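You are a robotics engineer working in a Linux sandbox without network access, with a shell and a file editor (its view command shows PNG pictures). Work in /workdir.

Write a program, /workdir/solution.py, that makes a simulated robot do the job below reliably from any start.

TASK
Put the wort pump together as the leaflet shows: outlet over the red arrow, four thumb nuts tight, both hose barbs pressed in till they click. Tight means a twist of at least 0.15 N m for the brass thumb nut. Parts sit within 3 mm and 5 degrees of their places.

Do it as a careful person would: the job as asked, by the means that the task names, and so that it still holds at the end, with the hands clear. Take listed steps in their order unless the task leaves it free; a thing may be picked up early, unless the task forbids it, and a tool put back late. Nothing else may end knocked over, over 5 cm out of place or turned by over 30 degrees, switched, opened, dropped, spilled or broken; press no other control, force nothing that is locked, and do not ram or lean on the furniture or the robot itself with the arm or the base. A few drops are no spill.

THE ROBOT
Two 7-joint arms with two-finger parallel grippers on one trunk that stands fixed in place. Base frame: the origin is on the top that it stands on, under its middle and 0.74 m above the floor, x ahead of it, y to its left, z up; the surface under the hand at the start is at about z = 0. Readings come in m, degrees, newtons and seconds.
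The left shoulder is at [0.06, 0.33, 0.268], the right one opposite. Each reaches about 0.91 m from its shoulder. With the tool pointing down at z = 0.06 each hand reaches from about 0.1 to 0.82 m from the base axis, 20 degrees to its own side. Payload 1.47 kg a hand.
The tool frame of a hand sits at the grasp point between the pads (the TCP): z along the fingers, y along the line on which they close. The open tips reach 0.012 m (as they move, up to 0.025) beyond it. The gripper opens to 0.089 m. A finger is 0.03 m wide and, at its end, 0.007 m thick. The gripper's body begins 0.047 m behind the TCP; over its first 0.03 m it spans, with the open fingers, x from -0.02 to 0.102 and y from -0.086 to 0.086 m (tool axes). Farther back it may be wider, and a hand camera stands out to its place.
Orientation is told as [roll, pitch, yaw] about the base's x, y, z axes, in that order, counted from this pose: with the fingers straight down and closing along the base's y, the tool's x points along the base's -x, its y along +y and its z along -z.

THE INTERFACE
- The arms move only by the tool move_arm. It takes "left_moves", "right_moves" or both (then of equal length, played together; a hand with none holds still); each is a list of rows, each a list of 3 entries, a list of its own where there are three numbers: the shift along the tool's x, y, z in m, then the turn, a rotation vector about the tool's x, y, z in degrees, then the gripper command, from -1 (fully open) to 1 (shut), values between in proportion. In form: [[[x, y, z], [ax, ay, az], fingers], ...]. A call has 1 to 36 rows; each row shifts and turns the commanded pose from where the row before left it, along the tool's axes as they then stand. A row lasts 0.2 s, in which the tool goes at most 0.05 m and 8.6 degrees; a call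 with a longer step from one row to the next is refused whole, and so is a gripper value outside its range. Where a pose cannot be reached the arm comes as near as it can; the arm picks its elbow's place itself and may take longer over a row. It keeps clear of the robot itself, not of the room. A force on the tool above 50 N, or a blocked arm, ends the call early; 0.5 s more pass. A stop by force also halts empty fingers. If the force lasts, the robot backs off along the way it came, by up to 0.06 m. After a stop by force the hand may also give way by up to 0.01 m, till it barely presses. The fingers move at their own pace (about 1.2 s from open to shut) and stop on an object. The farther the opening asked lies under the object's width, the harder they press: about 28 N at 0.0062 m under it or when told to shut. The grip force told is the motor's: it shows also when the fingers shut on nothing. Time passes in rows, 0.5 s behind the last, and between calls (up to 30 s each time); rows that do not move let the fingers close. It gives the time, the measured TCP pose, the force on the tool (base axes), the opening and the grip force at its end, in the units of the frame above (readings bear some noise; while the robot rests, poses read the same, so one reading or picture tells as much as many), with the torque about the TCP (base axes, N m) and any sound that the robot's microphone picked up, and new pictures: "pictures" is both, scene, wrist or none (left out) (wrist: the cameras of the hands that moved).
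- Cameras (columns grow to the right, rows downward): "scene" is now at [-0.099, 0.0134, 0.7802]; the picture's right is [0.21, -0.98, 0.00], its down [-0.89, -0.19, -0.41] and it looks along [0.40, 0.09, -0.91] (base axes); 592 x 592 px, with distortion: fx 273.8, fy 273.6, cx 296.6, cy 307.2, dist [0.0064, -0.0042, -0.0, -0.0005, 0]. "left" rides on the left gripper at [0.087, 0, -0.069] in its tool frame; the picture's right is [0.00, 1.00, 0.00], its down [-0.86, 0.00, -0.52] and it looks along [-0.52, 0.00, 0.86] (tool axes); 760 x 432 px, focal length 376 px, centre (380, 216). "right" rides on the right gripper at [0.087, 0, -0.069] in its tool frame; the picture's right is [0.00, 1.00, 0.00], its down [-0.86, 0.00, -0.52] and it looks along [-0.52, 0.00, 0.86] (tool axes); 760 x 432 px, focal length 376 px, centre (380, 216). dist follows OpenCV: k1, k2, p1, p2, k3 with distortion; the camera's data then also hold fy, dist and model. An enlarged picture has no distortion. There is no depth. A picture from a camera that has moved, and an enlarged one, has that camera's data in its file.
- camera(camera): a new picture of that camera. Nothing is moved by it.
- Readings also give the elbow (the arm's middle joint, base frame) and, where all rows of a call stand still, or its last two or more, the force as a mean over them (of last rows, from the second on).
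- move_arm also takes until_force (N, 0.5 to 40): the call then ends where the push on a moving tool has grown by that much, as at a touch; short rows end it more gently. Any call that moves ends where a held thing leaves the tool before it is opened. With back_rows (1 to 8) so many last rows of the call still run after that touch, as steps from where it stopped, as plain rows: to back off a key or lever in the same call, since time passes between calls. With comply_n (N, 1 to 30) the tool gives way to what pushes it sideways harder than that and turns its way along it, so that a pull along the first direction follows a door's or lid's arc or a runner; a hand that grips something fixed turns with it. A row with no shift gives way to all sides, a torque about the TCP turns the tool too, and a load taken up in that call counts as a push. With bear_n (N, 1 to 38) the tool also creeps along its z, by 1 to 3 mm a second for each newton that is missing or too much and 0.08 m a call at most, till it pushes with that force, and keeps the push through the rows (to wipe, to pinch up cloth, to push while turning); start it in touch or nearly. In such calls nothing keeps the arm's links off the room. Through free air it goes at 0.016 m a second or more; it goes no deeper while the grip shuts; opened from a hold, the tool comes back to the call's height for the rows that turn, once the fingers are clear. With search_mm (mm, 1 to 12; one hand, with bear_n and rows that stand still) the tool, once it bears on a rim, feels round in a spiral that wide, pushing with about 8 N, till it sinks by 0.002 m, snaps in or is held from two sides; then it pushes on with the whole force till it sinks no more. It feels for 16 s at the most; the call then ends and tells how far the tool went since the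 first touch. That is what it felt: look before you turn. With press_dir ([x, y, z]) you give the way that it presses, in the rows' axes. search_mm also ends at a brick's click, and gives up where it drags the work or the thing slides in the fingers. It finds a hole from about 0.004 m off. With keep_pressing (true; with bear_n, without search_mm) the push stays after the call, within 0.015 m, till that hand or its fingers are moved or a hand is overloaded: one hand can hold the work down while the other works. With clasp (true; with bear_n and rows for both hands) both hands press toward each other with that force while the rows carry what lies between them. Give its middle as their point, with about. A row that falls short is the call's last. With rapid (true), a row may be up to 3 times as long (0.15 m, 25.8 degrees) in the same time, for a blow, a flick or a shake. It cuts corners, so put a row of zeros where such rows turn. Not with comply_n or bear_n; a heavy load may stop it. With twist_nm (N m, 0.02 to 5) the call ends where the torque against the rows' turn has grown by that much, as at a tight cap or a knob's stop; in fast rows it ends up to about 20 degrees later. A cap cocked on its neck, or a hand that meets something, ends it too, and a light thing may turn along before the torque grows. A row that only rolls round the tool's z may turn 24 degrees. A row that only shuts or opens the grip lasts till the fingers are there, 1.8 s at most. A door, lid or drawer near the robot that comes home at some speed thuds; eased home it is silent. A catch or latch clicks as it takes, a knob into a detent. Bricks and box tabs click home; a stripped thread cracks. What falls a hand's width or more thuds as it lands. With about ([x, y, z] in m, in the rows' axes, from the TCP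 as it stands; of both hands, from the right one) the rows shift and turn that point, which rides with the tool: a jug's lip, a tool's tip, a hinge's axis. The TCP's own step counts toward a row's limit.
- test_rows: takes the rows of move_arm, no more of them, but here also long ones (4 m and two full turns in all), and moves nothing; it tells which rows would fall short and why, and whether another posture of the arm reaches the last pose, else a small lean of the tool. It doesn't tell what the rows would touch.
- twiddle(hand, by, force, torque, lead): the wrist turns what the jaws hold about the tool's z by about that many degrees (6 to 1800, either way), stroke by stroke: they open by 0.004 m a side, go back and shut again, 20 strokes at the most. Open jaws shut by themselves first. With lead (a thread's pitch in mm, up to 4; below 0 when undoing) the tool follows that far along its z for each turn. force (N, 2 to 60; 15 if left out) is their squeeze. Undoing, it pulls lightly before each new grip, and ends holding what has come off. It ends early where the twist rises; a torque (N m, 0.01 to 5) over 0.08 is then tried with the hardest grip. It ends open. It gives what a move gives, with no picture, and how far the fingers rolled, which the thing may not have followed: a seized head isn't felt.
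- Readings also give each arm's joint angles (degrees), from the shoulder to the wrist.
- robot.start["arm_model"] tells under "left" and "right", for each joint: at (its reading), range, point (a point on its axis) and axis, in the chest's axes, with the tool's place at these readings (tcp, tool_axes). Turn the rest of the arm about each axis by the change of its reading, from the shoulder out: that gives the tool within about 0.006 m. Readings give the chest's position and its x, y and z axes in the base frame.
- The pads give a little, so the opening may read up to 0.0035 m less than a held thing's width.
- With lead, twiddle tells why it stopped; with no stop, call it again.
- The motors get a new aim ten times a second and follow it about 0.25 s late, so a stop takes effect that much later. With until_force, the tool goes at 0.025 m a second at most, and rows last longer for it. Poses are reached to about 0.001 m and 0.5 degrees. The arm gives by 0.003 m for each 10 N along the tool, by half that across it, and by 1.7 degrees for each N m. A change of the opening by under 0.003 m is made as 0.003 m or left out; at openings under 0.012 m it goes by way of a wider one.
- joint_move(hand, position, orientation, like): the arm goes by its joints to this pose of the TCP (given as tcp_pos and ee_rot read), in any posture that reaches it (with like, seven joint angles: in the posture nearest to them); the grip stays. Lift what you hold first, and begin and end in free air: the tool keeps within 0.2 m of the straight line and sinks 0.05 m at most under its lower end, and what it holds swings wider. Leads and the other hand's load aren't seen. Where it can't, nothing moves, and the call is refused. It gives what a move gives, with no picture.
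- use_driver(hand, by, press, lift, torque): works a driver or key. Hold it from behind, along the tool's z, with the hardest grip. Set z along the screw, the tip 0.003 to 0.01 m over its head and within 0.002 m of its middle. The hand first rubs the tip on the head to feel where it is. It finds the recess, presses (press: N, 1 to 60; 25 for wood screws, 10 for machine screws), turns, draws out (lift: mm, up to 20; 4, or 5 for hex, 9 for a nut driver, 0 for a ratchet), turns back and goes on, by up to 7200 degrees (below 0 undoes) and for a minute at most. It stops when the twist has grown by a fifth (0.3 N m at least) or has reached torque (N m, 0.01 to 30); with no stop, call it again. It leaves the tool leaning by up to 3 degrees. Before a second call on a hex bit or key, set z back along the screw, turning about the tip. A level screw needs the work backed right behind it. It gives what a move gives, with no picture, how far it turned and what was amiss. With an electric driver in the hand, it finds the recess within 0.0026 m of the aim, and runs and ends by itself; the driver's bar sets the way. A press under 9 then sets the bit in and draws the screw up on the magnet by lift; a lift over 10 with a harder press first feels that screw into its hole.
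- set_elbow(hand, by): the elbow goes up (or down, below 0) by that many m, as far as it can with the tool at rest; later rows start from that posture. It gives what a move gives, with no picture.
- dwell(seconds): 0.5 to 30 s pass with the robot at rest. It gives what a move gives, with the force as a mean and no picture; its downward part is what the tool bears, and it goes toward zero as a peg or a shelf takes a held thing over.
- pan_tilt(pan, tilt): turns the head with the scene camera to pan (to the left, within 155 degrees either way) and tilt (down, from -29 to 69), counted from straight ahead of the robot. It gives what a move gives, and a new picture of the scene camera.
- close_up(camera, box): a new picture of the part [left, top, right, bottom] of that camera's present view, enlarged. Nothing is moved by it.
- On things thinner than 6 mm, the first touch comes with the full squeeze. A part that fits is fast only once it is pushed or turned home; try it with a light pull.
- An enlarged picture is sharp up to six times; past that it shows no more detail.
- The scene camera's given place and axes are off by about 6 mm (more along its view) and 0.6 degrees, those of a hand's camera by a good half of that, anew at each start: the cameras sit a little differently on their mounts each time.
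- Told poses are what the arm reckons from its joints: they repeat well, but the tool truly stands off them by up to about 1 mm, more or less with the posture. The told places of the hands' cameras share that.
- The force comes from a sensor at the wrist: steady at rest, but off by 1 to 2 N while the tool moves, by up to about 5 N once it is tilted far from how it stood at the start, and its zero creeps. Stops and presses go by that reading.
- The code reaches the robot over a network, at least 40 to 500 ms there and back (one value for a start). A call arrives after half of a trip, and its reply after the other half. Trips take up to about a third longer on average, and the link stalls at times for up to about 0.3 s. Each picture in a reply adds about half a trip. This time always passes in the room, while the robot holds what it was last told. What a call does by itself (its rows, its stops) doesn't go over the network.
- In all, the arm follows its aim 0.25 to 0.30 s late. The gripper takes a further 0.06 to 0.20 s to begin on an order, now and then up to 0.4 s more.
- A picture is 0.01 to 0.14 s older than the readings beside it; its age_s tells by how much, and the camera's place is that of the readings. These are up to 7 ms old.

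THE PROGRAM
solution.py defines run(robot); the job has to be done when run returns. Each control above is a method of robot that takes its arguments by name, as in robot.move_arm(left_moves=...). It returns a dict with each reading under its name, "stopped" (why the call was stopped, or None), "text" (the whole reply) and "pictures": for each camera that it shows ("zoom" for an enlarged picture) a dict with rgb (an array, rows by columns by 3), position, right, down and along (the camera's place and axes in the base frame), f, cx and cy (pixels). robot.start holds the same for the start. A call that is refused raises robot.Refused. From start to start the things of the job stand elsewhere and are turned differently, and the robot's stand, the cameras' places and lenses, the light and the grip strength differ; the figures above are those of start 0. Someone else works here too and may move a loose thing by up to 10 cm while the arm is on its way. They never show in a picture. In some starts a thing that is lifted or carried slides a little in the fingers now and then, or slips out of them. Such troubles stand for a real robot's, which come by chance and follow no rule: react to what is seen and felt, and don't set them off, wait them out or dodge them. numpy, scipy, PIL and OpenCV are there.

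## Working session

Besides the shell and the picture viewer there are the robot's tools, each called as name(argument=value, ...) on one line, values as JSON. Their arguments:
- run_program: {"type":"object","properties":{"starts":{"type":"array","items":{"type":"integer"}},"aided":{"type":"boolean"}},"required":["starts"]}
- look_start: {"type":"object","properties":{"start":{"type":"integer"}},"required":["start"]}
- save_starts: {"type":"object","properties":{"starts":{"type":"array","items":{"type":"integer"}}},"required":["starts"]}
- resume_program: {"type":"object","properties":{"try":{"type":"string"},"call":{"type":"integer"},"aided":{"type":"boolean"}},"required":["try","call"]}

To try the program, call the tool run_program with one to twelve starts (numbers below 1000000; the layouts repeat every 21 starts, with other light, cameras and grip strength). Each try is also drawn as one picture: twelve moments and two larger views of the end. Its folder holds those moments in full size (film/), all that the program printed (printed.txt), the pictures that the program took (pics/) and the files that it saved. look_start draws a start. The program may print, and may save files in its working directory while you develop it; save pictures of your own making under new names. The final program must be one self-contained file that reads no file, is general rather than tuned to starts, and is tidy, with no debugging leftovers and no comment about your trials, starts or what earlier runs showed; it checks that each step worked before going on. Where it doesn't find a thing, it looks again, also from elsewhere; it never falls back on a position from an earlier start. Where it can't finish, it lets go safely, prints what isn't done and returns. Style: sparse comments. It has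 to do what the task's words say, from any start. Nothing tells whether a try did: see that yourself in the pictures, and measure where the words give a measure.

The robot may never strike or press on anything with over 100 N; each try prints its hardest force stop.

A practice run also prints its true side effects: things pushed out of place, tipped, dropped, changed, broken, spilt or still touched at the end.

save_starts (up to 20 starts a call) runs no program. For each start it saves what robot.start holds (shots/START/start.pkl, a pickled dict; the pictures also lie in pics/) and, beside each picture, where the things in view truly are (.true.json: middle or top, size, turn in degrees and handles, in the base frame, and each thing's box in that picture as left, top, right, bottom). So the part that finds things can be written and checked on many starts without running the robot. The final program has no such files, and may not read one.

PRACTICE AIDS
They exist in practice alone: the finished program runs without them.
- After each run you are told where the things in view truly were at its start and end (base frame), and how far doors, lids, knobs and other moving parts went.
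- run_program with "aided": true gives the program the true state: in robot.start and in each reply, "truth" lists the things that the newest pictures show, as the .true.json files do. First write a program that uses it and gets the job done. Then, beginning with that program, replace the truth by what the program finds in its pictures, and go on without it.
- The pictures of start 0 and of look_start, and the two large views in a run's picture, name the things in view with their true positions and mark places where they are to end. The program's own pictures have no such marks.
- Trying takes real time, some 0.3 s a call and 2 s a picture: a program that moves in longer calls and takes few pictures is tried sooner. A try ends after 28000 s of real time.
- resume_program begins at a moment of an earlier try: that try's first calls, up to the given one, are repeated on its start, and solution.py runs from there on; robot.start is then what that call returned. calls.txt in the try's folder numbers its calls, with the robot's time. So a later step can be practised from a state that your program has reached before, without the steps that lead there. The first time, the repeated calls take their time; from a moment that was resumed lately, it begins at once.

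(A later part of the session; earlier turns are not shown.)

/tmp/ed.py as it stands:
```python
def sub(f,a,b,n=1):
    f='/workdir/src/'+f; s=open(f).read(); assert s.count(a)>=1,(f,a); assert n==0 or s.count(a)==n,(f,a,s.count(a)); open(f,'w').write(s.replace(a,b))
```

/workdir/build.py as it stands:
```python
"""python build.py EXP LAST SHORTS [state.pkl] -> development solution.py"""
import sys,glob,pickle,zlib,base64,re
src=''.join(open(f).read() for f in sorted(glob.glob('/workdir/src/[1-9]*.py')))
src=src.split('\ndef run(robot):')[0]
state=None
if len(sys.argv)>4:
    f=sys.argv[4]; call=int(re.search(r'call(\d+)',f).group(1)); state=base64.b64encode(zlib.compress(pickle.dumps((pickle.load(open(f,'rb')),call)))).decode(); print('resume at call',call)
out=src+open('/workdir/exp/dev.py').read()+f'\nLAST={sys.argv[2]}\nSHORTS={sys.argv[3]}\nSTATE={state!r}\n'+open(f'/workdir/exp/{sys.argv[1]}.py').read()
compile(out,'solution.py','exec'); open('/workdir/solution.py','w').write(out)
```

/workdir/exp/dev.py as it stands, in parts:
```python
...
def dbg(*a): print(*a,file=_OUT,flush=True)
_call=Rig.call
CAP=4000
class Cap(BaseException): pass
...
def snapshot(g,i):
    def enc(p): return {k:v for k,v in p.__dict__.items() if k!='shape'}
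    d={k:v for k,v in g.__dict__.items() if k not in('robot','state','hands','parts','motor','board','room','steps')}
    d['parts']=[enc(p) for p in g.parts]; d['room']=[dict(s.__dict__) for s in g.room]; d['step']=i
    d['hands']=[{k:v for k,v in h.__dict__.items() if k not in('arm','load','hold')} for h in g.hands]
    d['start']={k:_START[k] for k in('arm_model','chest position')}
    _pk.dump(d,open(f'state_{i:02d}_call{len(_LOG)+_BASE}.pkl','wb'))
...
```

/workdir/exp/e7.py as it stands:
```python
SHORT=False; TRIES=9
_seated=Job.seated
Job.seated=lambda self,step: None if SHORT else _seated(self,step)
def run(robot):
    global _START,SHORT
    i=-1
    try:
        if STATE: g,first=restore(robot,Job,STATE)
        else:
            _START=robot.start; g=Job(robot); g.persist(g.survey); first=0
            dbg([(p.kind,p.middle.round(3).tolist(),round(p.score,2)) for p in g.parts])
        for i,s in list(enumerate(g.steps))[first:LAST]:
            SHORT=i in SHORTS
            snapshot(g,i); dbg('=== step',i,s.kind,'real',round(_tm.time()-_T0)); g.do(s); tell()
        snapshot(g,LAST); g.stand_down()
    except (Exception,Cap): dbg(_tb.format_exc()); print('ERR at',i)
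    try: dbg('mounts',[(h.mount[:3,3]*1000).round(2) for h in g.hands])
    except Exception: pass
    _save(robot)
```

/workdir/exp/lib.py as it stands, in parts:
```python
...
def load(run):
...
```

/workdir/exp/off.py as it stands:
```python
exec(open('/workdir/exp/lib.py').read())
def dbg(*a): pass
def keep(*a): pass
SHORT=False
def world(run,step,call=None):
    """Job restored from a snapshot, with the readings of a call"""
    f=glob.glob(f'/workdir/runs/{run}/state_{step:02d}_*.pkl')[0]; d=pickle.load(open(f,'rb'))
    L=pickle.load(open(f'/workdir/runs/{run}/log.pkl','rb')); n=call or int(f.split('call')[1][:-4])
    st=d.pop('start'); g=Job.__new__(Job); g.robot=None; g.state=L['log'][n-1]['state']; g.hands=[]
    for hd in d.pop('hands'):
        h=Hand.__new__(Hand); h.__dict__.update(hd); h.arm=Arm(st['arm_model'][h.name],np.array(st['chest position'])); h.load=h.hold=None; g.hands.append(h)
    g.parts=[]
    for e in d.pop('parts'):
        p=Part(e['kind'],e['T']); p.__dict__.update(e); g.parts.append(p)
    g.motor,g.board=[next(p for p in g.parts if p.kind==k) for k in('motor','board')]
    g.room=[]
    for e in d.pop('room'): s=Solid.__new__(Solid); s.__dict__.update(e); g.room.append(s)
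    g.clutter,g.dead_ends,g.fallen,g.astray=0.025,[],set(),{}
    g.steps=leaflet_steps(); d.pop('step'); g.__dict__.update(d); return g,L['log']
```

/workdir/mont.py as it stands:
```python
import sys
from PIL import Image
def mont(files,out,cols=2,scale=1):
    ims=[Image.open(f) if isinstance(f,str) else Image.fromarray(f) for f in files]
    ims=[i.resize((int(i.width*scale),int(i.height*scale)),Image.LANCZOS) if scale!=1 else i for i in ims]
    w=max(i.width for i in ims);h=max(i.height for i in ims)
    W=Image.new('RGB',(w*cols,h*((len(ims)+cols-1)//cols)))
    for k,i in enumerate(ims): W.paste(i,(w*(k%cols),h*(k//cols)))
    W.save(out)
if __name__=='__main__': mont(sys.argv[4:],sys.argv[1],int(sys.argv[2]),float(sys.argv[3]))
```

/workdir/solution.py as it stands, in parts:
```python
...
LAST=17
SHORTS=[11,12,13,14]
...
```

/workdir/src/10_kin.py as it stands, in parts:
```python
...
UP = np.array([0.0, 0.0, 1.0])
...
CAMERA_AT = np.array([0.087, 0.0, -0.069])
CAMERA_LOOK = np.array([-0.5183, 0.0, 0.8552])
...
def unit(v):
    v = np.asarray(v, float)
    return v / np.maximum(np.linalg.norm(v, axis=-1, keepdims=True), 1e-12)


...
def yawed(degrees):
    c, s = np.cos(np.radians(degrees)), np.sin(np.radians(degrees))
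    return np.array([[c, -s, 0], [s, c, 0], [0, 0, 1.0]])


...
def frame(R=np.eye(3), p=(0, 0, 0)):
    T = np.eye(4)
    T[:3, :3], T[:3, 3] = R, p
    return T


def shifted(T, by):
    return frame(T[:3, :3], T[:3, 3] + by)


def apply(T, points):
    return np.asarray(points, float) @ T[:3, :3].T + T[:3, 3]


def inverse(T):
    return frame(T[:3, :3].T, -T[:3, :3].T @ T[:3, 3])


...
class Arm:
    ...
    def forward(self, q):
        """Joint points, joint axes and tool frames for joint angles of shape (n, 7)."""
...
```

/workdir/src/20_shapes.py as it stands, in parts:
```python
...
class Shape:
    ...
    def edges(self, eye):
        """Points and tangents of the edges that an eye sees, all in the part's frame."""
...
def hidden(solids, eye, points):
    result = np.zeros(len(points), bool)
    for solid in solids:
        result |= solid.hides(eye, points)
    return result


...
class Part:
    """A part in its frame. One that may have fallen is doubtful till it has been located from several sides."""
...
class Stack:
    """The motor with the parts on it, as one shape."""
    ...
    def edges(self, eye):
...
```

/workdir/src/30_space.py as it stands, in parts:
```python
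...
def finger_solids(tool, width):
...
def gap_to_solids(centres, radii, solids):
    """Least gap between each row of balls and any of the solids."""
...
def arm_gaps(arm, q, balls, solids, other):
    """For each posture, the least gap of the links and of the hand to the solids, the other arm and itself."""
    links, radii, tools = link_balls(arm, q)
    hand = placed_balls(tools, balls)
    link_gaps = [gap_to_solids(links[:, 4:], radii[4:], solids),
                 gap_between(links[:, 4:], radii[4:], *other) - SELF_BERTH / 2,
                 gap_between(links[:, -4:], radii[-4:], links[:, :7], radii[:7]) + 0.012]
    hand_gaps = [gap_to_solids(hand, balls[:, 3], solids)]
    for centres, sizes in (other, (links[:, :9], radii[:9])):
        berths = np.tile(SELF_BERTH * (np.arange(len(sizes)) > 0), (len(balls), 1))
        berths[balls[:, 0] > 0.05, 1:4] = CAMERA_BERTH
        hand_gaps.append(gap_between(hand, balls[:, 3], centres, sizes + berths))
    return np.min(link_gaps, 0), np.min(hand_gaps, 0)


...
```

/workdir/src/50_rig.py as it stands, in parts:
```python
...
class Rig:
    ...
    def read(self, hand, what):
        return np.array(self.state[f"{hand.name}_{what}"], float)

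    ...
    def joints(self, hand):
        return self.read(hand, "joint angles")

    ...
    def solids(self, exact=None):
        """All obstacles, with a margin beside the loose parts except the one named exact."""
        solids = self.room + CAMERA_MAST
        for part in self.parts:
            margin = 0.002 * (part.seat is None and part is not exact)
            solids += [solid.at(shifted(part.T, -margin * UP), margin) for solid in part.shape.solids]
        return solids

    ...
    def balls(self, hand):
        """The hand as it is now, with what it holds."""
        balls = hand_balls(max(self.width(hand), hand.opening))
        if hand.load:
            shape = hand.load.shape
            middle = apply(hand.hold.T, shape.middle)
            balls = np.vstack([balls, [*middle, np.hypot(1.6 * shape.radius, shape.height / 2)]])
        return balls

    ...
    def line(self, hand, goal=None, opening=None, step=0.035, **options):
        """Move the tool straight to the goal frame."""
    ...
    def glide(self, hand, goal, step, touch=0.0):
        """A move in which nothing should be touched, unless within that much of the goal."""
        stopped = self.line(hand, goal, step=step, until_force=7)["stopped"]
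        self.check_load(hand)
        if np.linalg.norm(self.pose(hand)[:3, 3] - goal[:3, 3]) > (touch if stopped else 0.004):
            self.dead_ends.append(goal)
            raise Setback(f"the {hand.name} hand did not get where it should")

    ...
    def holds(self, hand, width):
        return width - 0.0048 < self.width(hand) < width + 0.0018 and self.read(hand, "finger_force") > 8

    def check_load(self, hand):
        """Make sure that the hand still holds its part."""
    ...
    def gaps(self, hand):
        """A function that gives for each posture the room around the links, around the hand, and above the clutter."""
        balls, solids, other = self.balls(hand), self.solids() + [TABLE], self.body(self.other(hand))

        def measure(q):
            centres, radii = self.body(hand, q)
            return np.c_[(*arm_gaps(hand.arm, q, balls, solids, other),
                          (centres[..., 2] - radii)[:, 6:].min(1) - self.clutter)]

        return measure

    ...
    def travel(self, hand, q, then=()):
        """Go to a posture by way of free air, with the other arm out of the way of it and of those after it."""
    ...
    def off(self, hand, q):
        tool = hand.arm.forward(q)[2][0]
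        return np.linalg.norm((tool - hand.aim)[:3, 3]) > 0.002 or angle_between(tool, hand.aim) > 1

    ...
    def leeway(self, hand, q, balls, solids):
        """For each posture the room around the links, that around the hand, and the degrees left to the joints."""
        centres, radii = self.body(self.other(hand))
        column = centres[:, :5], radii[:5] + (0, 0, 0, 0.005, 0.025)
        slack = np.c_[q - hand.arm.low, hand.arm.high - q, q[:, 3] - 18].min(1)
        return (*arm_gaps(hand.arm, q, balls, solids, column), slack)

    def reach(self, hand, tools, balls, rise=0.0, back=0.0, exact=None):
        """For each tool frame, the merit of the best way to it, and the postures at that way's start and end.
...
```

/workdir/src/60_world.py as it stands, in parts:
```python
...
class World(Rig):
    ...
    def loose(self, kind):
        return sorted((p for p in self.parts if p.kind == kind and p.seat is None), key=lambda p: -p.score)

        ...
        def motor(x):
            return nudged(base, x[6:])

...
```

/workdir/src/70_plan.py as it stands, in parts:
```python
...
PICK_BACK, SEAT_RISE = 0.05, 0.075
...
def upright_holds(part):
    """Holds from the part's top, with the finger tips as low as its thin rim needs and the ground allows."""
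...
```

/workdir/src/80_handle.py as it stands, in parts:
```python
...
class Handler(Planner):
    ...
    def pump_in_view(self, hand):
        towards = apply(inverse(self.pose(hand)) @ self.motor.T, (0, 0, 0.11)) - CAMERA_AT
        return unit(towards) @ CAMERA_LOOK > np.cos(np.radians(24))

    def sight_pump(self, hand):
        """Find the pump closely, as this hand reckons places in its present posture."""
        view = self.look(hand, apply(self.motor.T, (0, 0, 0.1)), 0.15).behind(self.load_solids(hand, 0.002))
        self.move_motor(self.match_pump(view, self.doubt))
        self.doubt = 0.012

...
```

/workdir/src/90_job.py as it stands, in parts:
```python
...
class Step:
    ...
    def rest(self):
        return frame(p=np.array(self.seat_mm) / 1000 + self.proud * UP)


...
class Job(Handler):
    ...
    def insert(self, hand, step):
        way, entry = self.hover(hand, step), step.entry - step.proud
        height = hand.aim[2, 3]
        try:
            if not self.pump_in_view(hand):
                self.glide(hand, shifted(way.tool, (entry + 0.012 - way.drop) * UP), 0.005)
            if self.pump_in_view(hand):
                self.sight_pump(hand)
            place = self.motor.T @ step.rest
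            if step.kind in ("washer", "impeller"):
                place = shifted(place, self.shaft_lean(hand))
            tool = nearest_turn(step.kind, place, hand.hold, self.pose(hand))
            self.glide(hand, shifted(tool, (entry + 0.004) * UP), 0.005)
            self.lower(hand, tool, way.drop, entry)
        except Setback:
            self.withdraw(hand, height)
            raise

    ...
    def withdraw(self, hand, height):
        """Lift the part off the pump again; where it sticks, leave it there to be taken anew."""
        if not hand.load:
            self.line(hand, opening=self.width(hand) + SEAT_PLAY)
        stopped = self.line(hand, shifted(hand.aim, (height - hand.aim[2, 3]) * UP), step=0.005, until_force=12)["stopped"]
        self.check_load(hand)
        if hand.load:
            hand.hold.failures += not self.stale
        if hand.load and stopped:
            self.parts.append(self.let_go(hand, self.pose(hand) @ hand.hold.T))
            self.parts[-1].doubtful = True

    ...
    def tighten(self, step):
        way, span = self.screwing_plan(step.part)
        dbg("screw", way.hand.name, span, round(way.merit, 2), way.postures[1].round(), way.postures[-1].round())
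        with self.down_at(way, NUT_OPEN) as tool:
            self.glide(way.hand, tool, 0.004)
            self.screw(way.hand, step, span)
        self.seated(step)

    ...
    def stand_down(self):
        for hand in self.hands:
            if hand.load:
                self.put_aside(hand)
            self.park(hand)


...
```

```bash
cd /workdir; cat > /tmp/b5.py <<'EOF'
exec(open('/workdir/exp/off.py').read())
g,L=world('029_start123',7,364); g.random=np.random.default_rng(0); g.variety=0
h=g.hands[1]; p=min(g.loose('sleeve'),key=lambda p:np.linalg.norm(p.middle-(0.444,0.019,0))); g.parts.remove(p)
h.load=p; h.hold=next(upright_holds(p)); h.opening=0
Q=[np.array(L[i-1]['state']['right_joint angles']) for i in (364,365,366,367,368,369)]
for q in Q: print(q)
gp=g.gaps(h)
for a,b in ((Q[0],Q[2]),(Q[2],Q[5])):
    q=np.linspace(a,b,16); print(np.c_[h.arm.forward(q)[2][:,:3,3],gp(q)].round(3))
print(g.motor.T.round(3)); print(np.round([r[0] for r in L[366]['kw']['right_moves']],4)); print(L[366]['text'][-900:])
print([ (t['name'],t['centre']) for t in next(e['truth'] for e in L[364::-1] if e['truth'] and any(t['name']=='pump motor' for t in e['truth']))])
EOF
python /tmp/b5.py; python - <<'EOF'
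import sys; sys.path.insert(0,'/workdir')
from mont import mont
import glob
f=sorted(glob.glob('/workdir/runs/029_start123/ov/*pump.jpg')); print([x[-12:] for x in f[:12]])
mont([x for x in f if x[-12:-9] in('091','208')]+['/workdir/runs/029_start123/ov/090_load.jpg'],'/workdir/pics/a.png',3,0.65)
EOF
```

```text
[ 39.2  18.8   3.2 115.6  -1.5  45.9 -91.6]
[ 48.    8.4  11.4 127.8  -2.2  44.3 -80.9]
[ 54.4   8.2   5.  127.9  -1.3  43.8 -81.3]
[ 57.2   7.6   8.4 122.9  -2.3  50.3 -80.4]
[ 62.4   6.4  15.  115.   -2.   58.8 -81. ]
[ 73.4   6.4   3.7 114.3  -0.6  59.3 -81.9]
[[0.444 0.018 0.097 0.113 0.048 0.035]
 [0.434 0.023 0.099 0.113 0.049 0.036]
 [0.424 0.028 0.1   0.113 0.05  0.037]
 [0.415 0.033 0.101 0.113 0.052 0.038]
 [0.405 0.037 0.102 0.112 0.056 0.039]
 [0.395 0.041 0.103 0.111 0.059 0.041]
 [0.386 0.045 0.104 0.11  0.052 0.042]
 [0.376 0.049 0.105 0.109 0.046 0.042]
 [0.366 0.052 0.106 0.108 0.041 0.043]
 [0.356 0.055 0.107 0.106 0.038 0.044]
 [0.346 0.058 0.108 0.105 0.036 0.045]
 [0.336 0.061 0.108 0.104 0.035 0.046]
 [0.326 0.063 0.109 0.103 0.036 0.047]
 [0.317 0.065 0.11  0.101 0.039 0.047]
 [0.307 0.067 0.111 0.1   0.033 0.048]
 [0.297 0.068 0.111 0.099 0.023 0.049]]
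[[ 0.297  0.068  0.111  0.099  0.023  0.049]
 [ 0.29   0.076  0.117  0.097  0.014  0.054]
 [ 0.283  0.083  0.122  0.087  0.008  0.06 ]
 [ 0.276  0.089  0.128  0.077  0.006  0.065]
 [ 0.268  0.096  0.133  0.067 -0.003  0.071]
 [ 0.261  0.102  0.139  0.058 -0.006  0.077]
 [ 0.253  0.108  0.145  0.049 -0.007  0.082]
 [ 0.244  0.114  0.151  0.041 -0.005  0.088]
 [ 0.236  0.12   0.156  0.034  0.006  0.094]
 [ 0.227  0.125  0.162  0.028  0.01   0.1  ]
 [ 0.218  0.13   0.168  0.021  0.014  0.106]
 [ 0.21   0.135  0.174  0.015  0.019  0.112]
 [ 0.2    0.14   0.18   0.011  0.009  0.118]
 [ 0.191  0.144  0.186  0.009  0.001  0.124]
 [ 0.182  0.148  0.192  0.009 -0.007  0.13 ]
 [ 0.172  0.152  0.199  0.011 -0.014  0.136]]
[[ 0.41   0.912  0.002  0.216]
 [-0.912  0.41  -0.002  0.135]
 [-0.003 -0.001  1.    -0.   ]
 [ 0.     0.     0.     1.   ]]
[[ 0.0213  0.0033 -0.0127]
 [ 0.0216  0.0022 -0.0124]
 [ 0.0216  0.0016 -0.0124]
 [ 0.0216  0.0011 -0.0125]
 [ 0.0216  0.0006 -0.0126]
 [ 0.0216  0.0001 -0.0126]
 [ 0.0215 -0.0004 -0.0127]]
wrist_force: [-0.3, 0.1, 0.1]
left_wrist_torque: [-0.05, -0.04, 0.0]
left_width: 0.0192
left_finger_force: 0.1
left_joint angles: [28.2, -45.0, 0.7, 115.1, 0.8, 110.0, 25.0]
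left_elbow: [-0.0899, 0.4103, 0.512]
right_tcp_pos: [0.259, 0.1004, 0.141]
right_ee_rot: [-0.6, -0.7, -32.5]
right_wrist_force: [-1.6, 2.3, 3.3]
right_wrist_torque: [-0.21, -0.03, -0.01]
right_width: 0.0136
right_finger_force: 27.9
right_joint angles: [57.2, 7.6, 8.4, 122.9, -2.3, 50.3, -80.4]
right_elbow: [0.1021, -0.2501, 0.5521]
right joints allow a turn about the tool's z of: [260.0, -90.0]
chest position: [0.0, -0.0002, 0.268]
chest axes: [[1.0, 0.0, 0.0], [0.0, 1.0, 0.0], [0.0, 0.0, 1.0]]
head pan, tilt: [13.7, 60.1]
stops so far: 1, the hardest at 50 N
stopped in row 5 (right hand): the force on the tool passed its limit at 50 N (the readings are from after the stop); the commanded pose is now the measured one
[('pump motor', [0.216, 0.134, 0.065]), ('pump housing', [0.222, 0.121, 0.091]), ('ceramic shaft', [0.216, 0.134, 0.093]), ('thrust washer', [0.216, 0.134, 0.108]), ('impeller', [0.217, 0.134, 0.094]), ('thrust washer', [0.216, 0.134, 0.08]), ('housing seal', [0.217, 0.134, 0.109]), ('pump cover', [0.688, 0.194, 0.014]), ('stud sleeve', [0.296, 0.068, 0.09]), ('stud sleeve', [0.42, 0.35, 0.009]), ('stud sleeve', [0.428, -0.012, 0.009]), ('stud sleeve', [0.261, 0.116, 0.103]), ('brass thumb nut', [0.373, 0.273, 0.008]), ('brass thumb nut', [-0.06, -0.138, 0.008]), ('brass thumb nut', [0.352, -0.107, 0.008]), ('brass thumb nut', [0.196, -0.323, 0.008])]
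['016_pump.jpg', '072_pump.jpg', '091_pump.jpg', '110_pump.jpg', '128_pump.jpg', '148_pump.jpg', '167_pump.jpg', '185_pump.jpg', '208_pump.jpg', '216_pump.jpg', '234_pump.jpg', '240_pump.jpg']
```

View /workdir/pics/a.png

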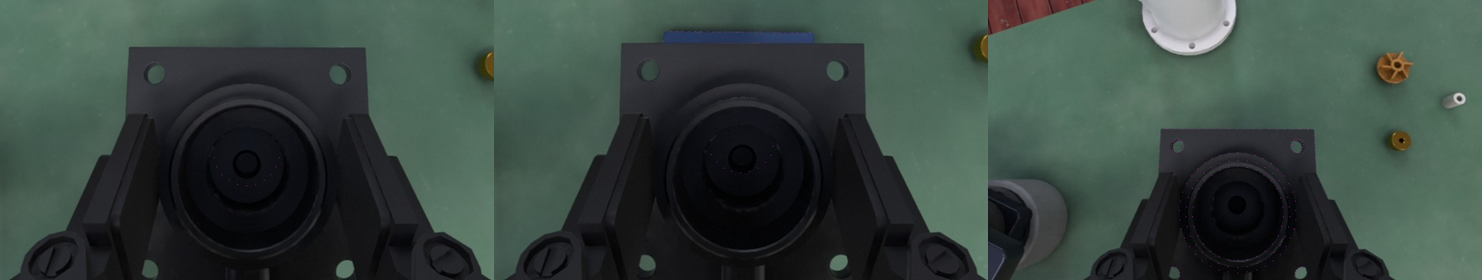

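```bash
cd /workdir; cat > /tmp/e.py <<'EOF'
exec(open('/tmp/ed.py').read())
sub('30_space.py','''    """For each posture, the least gap of the links and of the hand to the solids, the other arm and itself."""
''','''    """For each posture the gaps of the links and those of the hand: to the solids, the other arm and its own arm."""
''')
sub('30_space.py','''    hand_gaps = [gap_to_solids(hand, balls[:, 3], solids)]
''','''    hand_gaps = [gap_to_solids(hand[:, some], balls[some, 3], solids) for some in (slice(-1), slice(-1, None))]
''')
sub('30_space.py','''    return np.min(link_gaps, 0), np.min(hand_gaps, 0)
''','''    return np.transpose(link_gaps), np.transpose(hand_gaps)
''')
sub('50_rig.py','''        return (*arm_gaps(hand.arm, q, balls, solids, column), slack)
''','''        return (*(gaps.min(1) for gaps in arm_gaps(hand.arm, q, balls, solids, column)), slack)
''')
sub('50_rig.py','''"""A function that gives for each posture the room around the links, around the hand, and above the clutter."""''',
'''"""A function that gives for each posture the gaps around the arm, and its height above the clutter."""''')
sub('50_rig.py','''"""The hand as it is now, with what it holds."""''','''"""The hand as it is now; the last ball stands for what it holds."""''')
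sub('80_handle.py','''    def sight_pump(self, hand):
''','''    def pump_shows(self, hand, tool):
        """The share of the pump's edges that would show past the load from this tool frame."""
        eye = apply(tool, CAMERA_AT)
        points = apply(self.motor.T, Stack(self.fitted).edges(apply(inverse(self.motor.T), eye))[0])
        ahead = unit(points - eye) @ tool[:3, :3] @ CAMERA_LOOK > np.cos(np.radians(31))
        blockers = finger_solids(tool, hand.hold.width) + Part(hand.load.kind, tool @ hand.hold.T).solids(0.002)
        return (ahead & ~hidden(blockers, eye, points)).mean()

    def peek(self, hand):
        """Find the pump from a little way off, and come back."""
        home = self.joints(hand)
        tools = [shifted(hand.aim, yawed(yaw) @ (far, 0, 0.03)) for yaw in range(0, 360, 30) for far in (0.06, 0.11)]
        merits, postures = self.reach(hand, tools, self.balls(hand))
        merits += [4 * self.pump_shows(hand, tool) for tool in tools]
        if np.isfinite(merits.max()):
            self.travel(hand, postures[np.argmax(merits), 0])
            self.sight_pump(hand)
            self.travel(hand, home)

    def sight_pump(self, hand):
''')
EOF
python /tmp/e.py
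cat > /tmp/b6.py <<'EOF'
exec(open('/workdir/exp/off.py').read())
for step in (0,3,5,6,10,11,15,16):
    g,L=world('029_start124',step); g.random=np.random.default_rng(0); g.variety=0
    s=g.steps[step]; h=g.hands[0]; p=Part(s.kind,frame(p=(0.4,0,0))); h.load=p; out=[]; seen=set()
    for hold in upright_holds(p):
        if round(hold.lean) in seen and hold.cost!=0.144: continue
        seen.add(round(hold.lean)); h.hold=hold
        tool=shifted(g.motor.T@s.rest@inverse(hold.T),SEAT_RISE*UP)
        best=max(g.pump_shows(h,shifted(tool,yawed(y)@(f,0,0.03))) for y in range(0,360,30) for f in (0.06,0.11))
        out.append((round(hold.lean),round(g.pump_shows(h,tool),2),round(best,2)))
    print(s.kind,[tuple(map(float,o)) for o in out])
EOF
python /tmp/b6.py
```

```text
housing [(0.0, 0.51, 0.59), (12.0, 0.36, 0.68), (25.0, 0.24, 0.78), (40.0, 0.03, 0.72), (47.0, 0.07, 0.65), (55.0, 0.03, 0.58), (70.0, 0.02, 0.38)]
impeller [(0.0, 0.81, 0.9), (12.0, 0.73, 0.99), (25.0, 0.57, 0.97), (40.0, 0.34, 1.0), (47.0, 0.27, 0.94), (55.0, 0.2, 0.89), (70.0, 0.29, 0.73)]
seal [(0.0, 0.84, 0.96)]
sleeve [(0.0, 0.86, 0.97), (12.0, 0.97, 0.97), (25.0, 0.92, 1.0), (40.0, 0.79, 1.0), (47.0, 0.7, 1.0), (55.0, 0.59, 0.98), (70.0, 0.34, 0.93)]
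cover [(0.0, 0.37, 0.76), (12.0, 0.24, 0.82), (25.0, 0.03, 0.97), (40.0, 0.0, 0.8), (47.0, 0.0, 0.64), (55.0, 0.0, 0.53), (70.0, 0.0, 0.37)]
nut [(0.0, 0.74, 0.99), (12.0, 0.96, 0.99), (25.0, 0.88, 1.0), (40.0, 0.62, 1.0), (47.0, 0.57, 1.0), (55.0, 0.5, 0.94), (70.0, 0.42, 0.71)]
blue barb [(0.0, 0.94, 0.97), (12.0, 0.7, 1.0), (25.0, 0.55, 1.0), (40.0, 0.46, 0.99), (47.0, 0.33, 0.96), (55.0, 0.14, 0.88), (70.0, 0.04, 0.59)]
red barb [(0.0, 0.65, 0.99), (12.0, 0.86, 0.98), (25.0, 1.0, 0.97), (40.0, 0.85, 1.0), (47.0, 0.75, 1.0), (55.0, 0.66, 1.0), (70.0, 0.55, 0.94)]
```

```bash
cd /workdir; cat > /tmp/e.py <<'EOF'
exec(open('/tmp/ed.py').read())
sub('90_job.py','''            if not self.pump_in_view(hand):
                self.glide(hand, shifted(way.tool, (entry + 0.012 - way.drop) * UP), 0.005)
            if self.pump_in_view(hand):
                self.sight_pump(hand)
''','''            if self.pump_in_view(hand) and self.pump_shows(hand, hand.aim) > 0.2:
                self.sight_pump(hand)
            else:
                self.peek(hand)
''')
sub('90_job.py','''        stopped = self.line(hand, shifted(hand.aim, (height - hand.aim[2, 3]) * UP), step=0.005, until_force=12)["stopped"]
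        self.check_load(hand)
        if hand.load:
            hand.hold.failures += not self.stale
''','''        above = shifted(hand.aim, max(height - hand.aim[2, 3], 0) * UP)
        stopped = self.line(hand, above, step=0.005, until_force=12)["stopped"]
        self.check_load(hand)
        if hand.load:
            hand.hold.failures += 1
''')
EOF
python /tmp/e.py; grep -n "=== step\|SETBACK" runs/029_start1{19,22,24,12,18,20,15}/out.txt | grep SETBACK | grep -v "no way to take" | cut -c1-170; ls runs/029_start118/state_16* runs/029_start120/state_15* runs/029_start115/state_16* runs/029_start121/state_03*
```

```text
runs/029_start122/out.txt:145:SETBACK the impeller has left the right hand 
runs/029_start122/out.txt:363:SETBACK the sleeve has left the right hand 
runs/029_start122/out.txt:459:SETBACK the nut has left the right hand 
runs/029_start124/out.txt:550:SETBACK the jaws did not close on the nut 
runs/029_start124/out.txt:559:SETBACK the right arm refused a move: it found no way there; nothing moved 
runs/029_start118/out.txt:52:SETBACK the jaws did not close on the housing 
runs/029_start120/out.txt:51:SETBACK the jaws did not close on the housing 
runs/029_start120/out.txt:522:SETBACK the nut has left the right hand 
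runs/029_start120/out.txt:643:SETBACK the nut has left the right hand 
runs/029_start115/out.txt:227:SETBACK the jaws did not close on the seal 
runs/029_start115/state_16_call514.pkl
runs/029_start118/state_16_call490.pkl
runs/029_start120/state_15_call509.pkl
runs/029_start121/state_03_call91.pkl
```

```bash
cd /workdir; python - <<'EOF'
s=open('exp/e7.py').read()
s=s.replace("        snapshot(g,LAST); g.stand_down()","""        if LAST==17 and not SHORTS:
            s=g.steps[11]; s.turned=0.0; dbg('=== retest')
            try: g.tighten(s)
            except Setback as why: dbg('RETEST',why)
        snapshot(g,LAST); g.stand_down()""")
open('exp/e7.py','w').write(s)
s=open('exp/dev.py').read().replace('CAP=4000','CAP=7000'); open('exp/dev.py','w').write(s)
EOF
python build.py e7 17 '[]'
```

```text
(no output)
```

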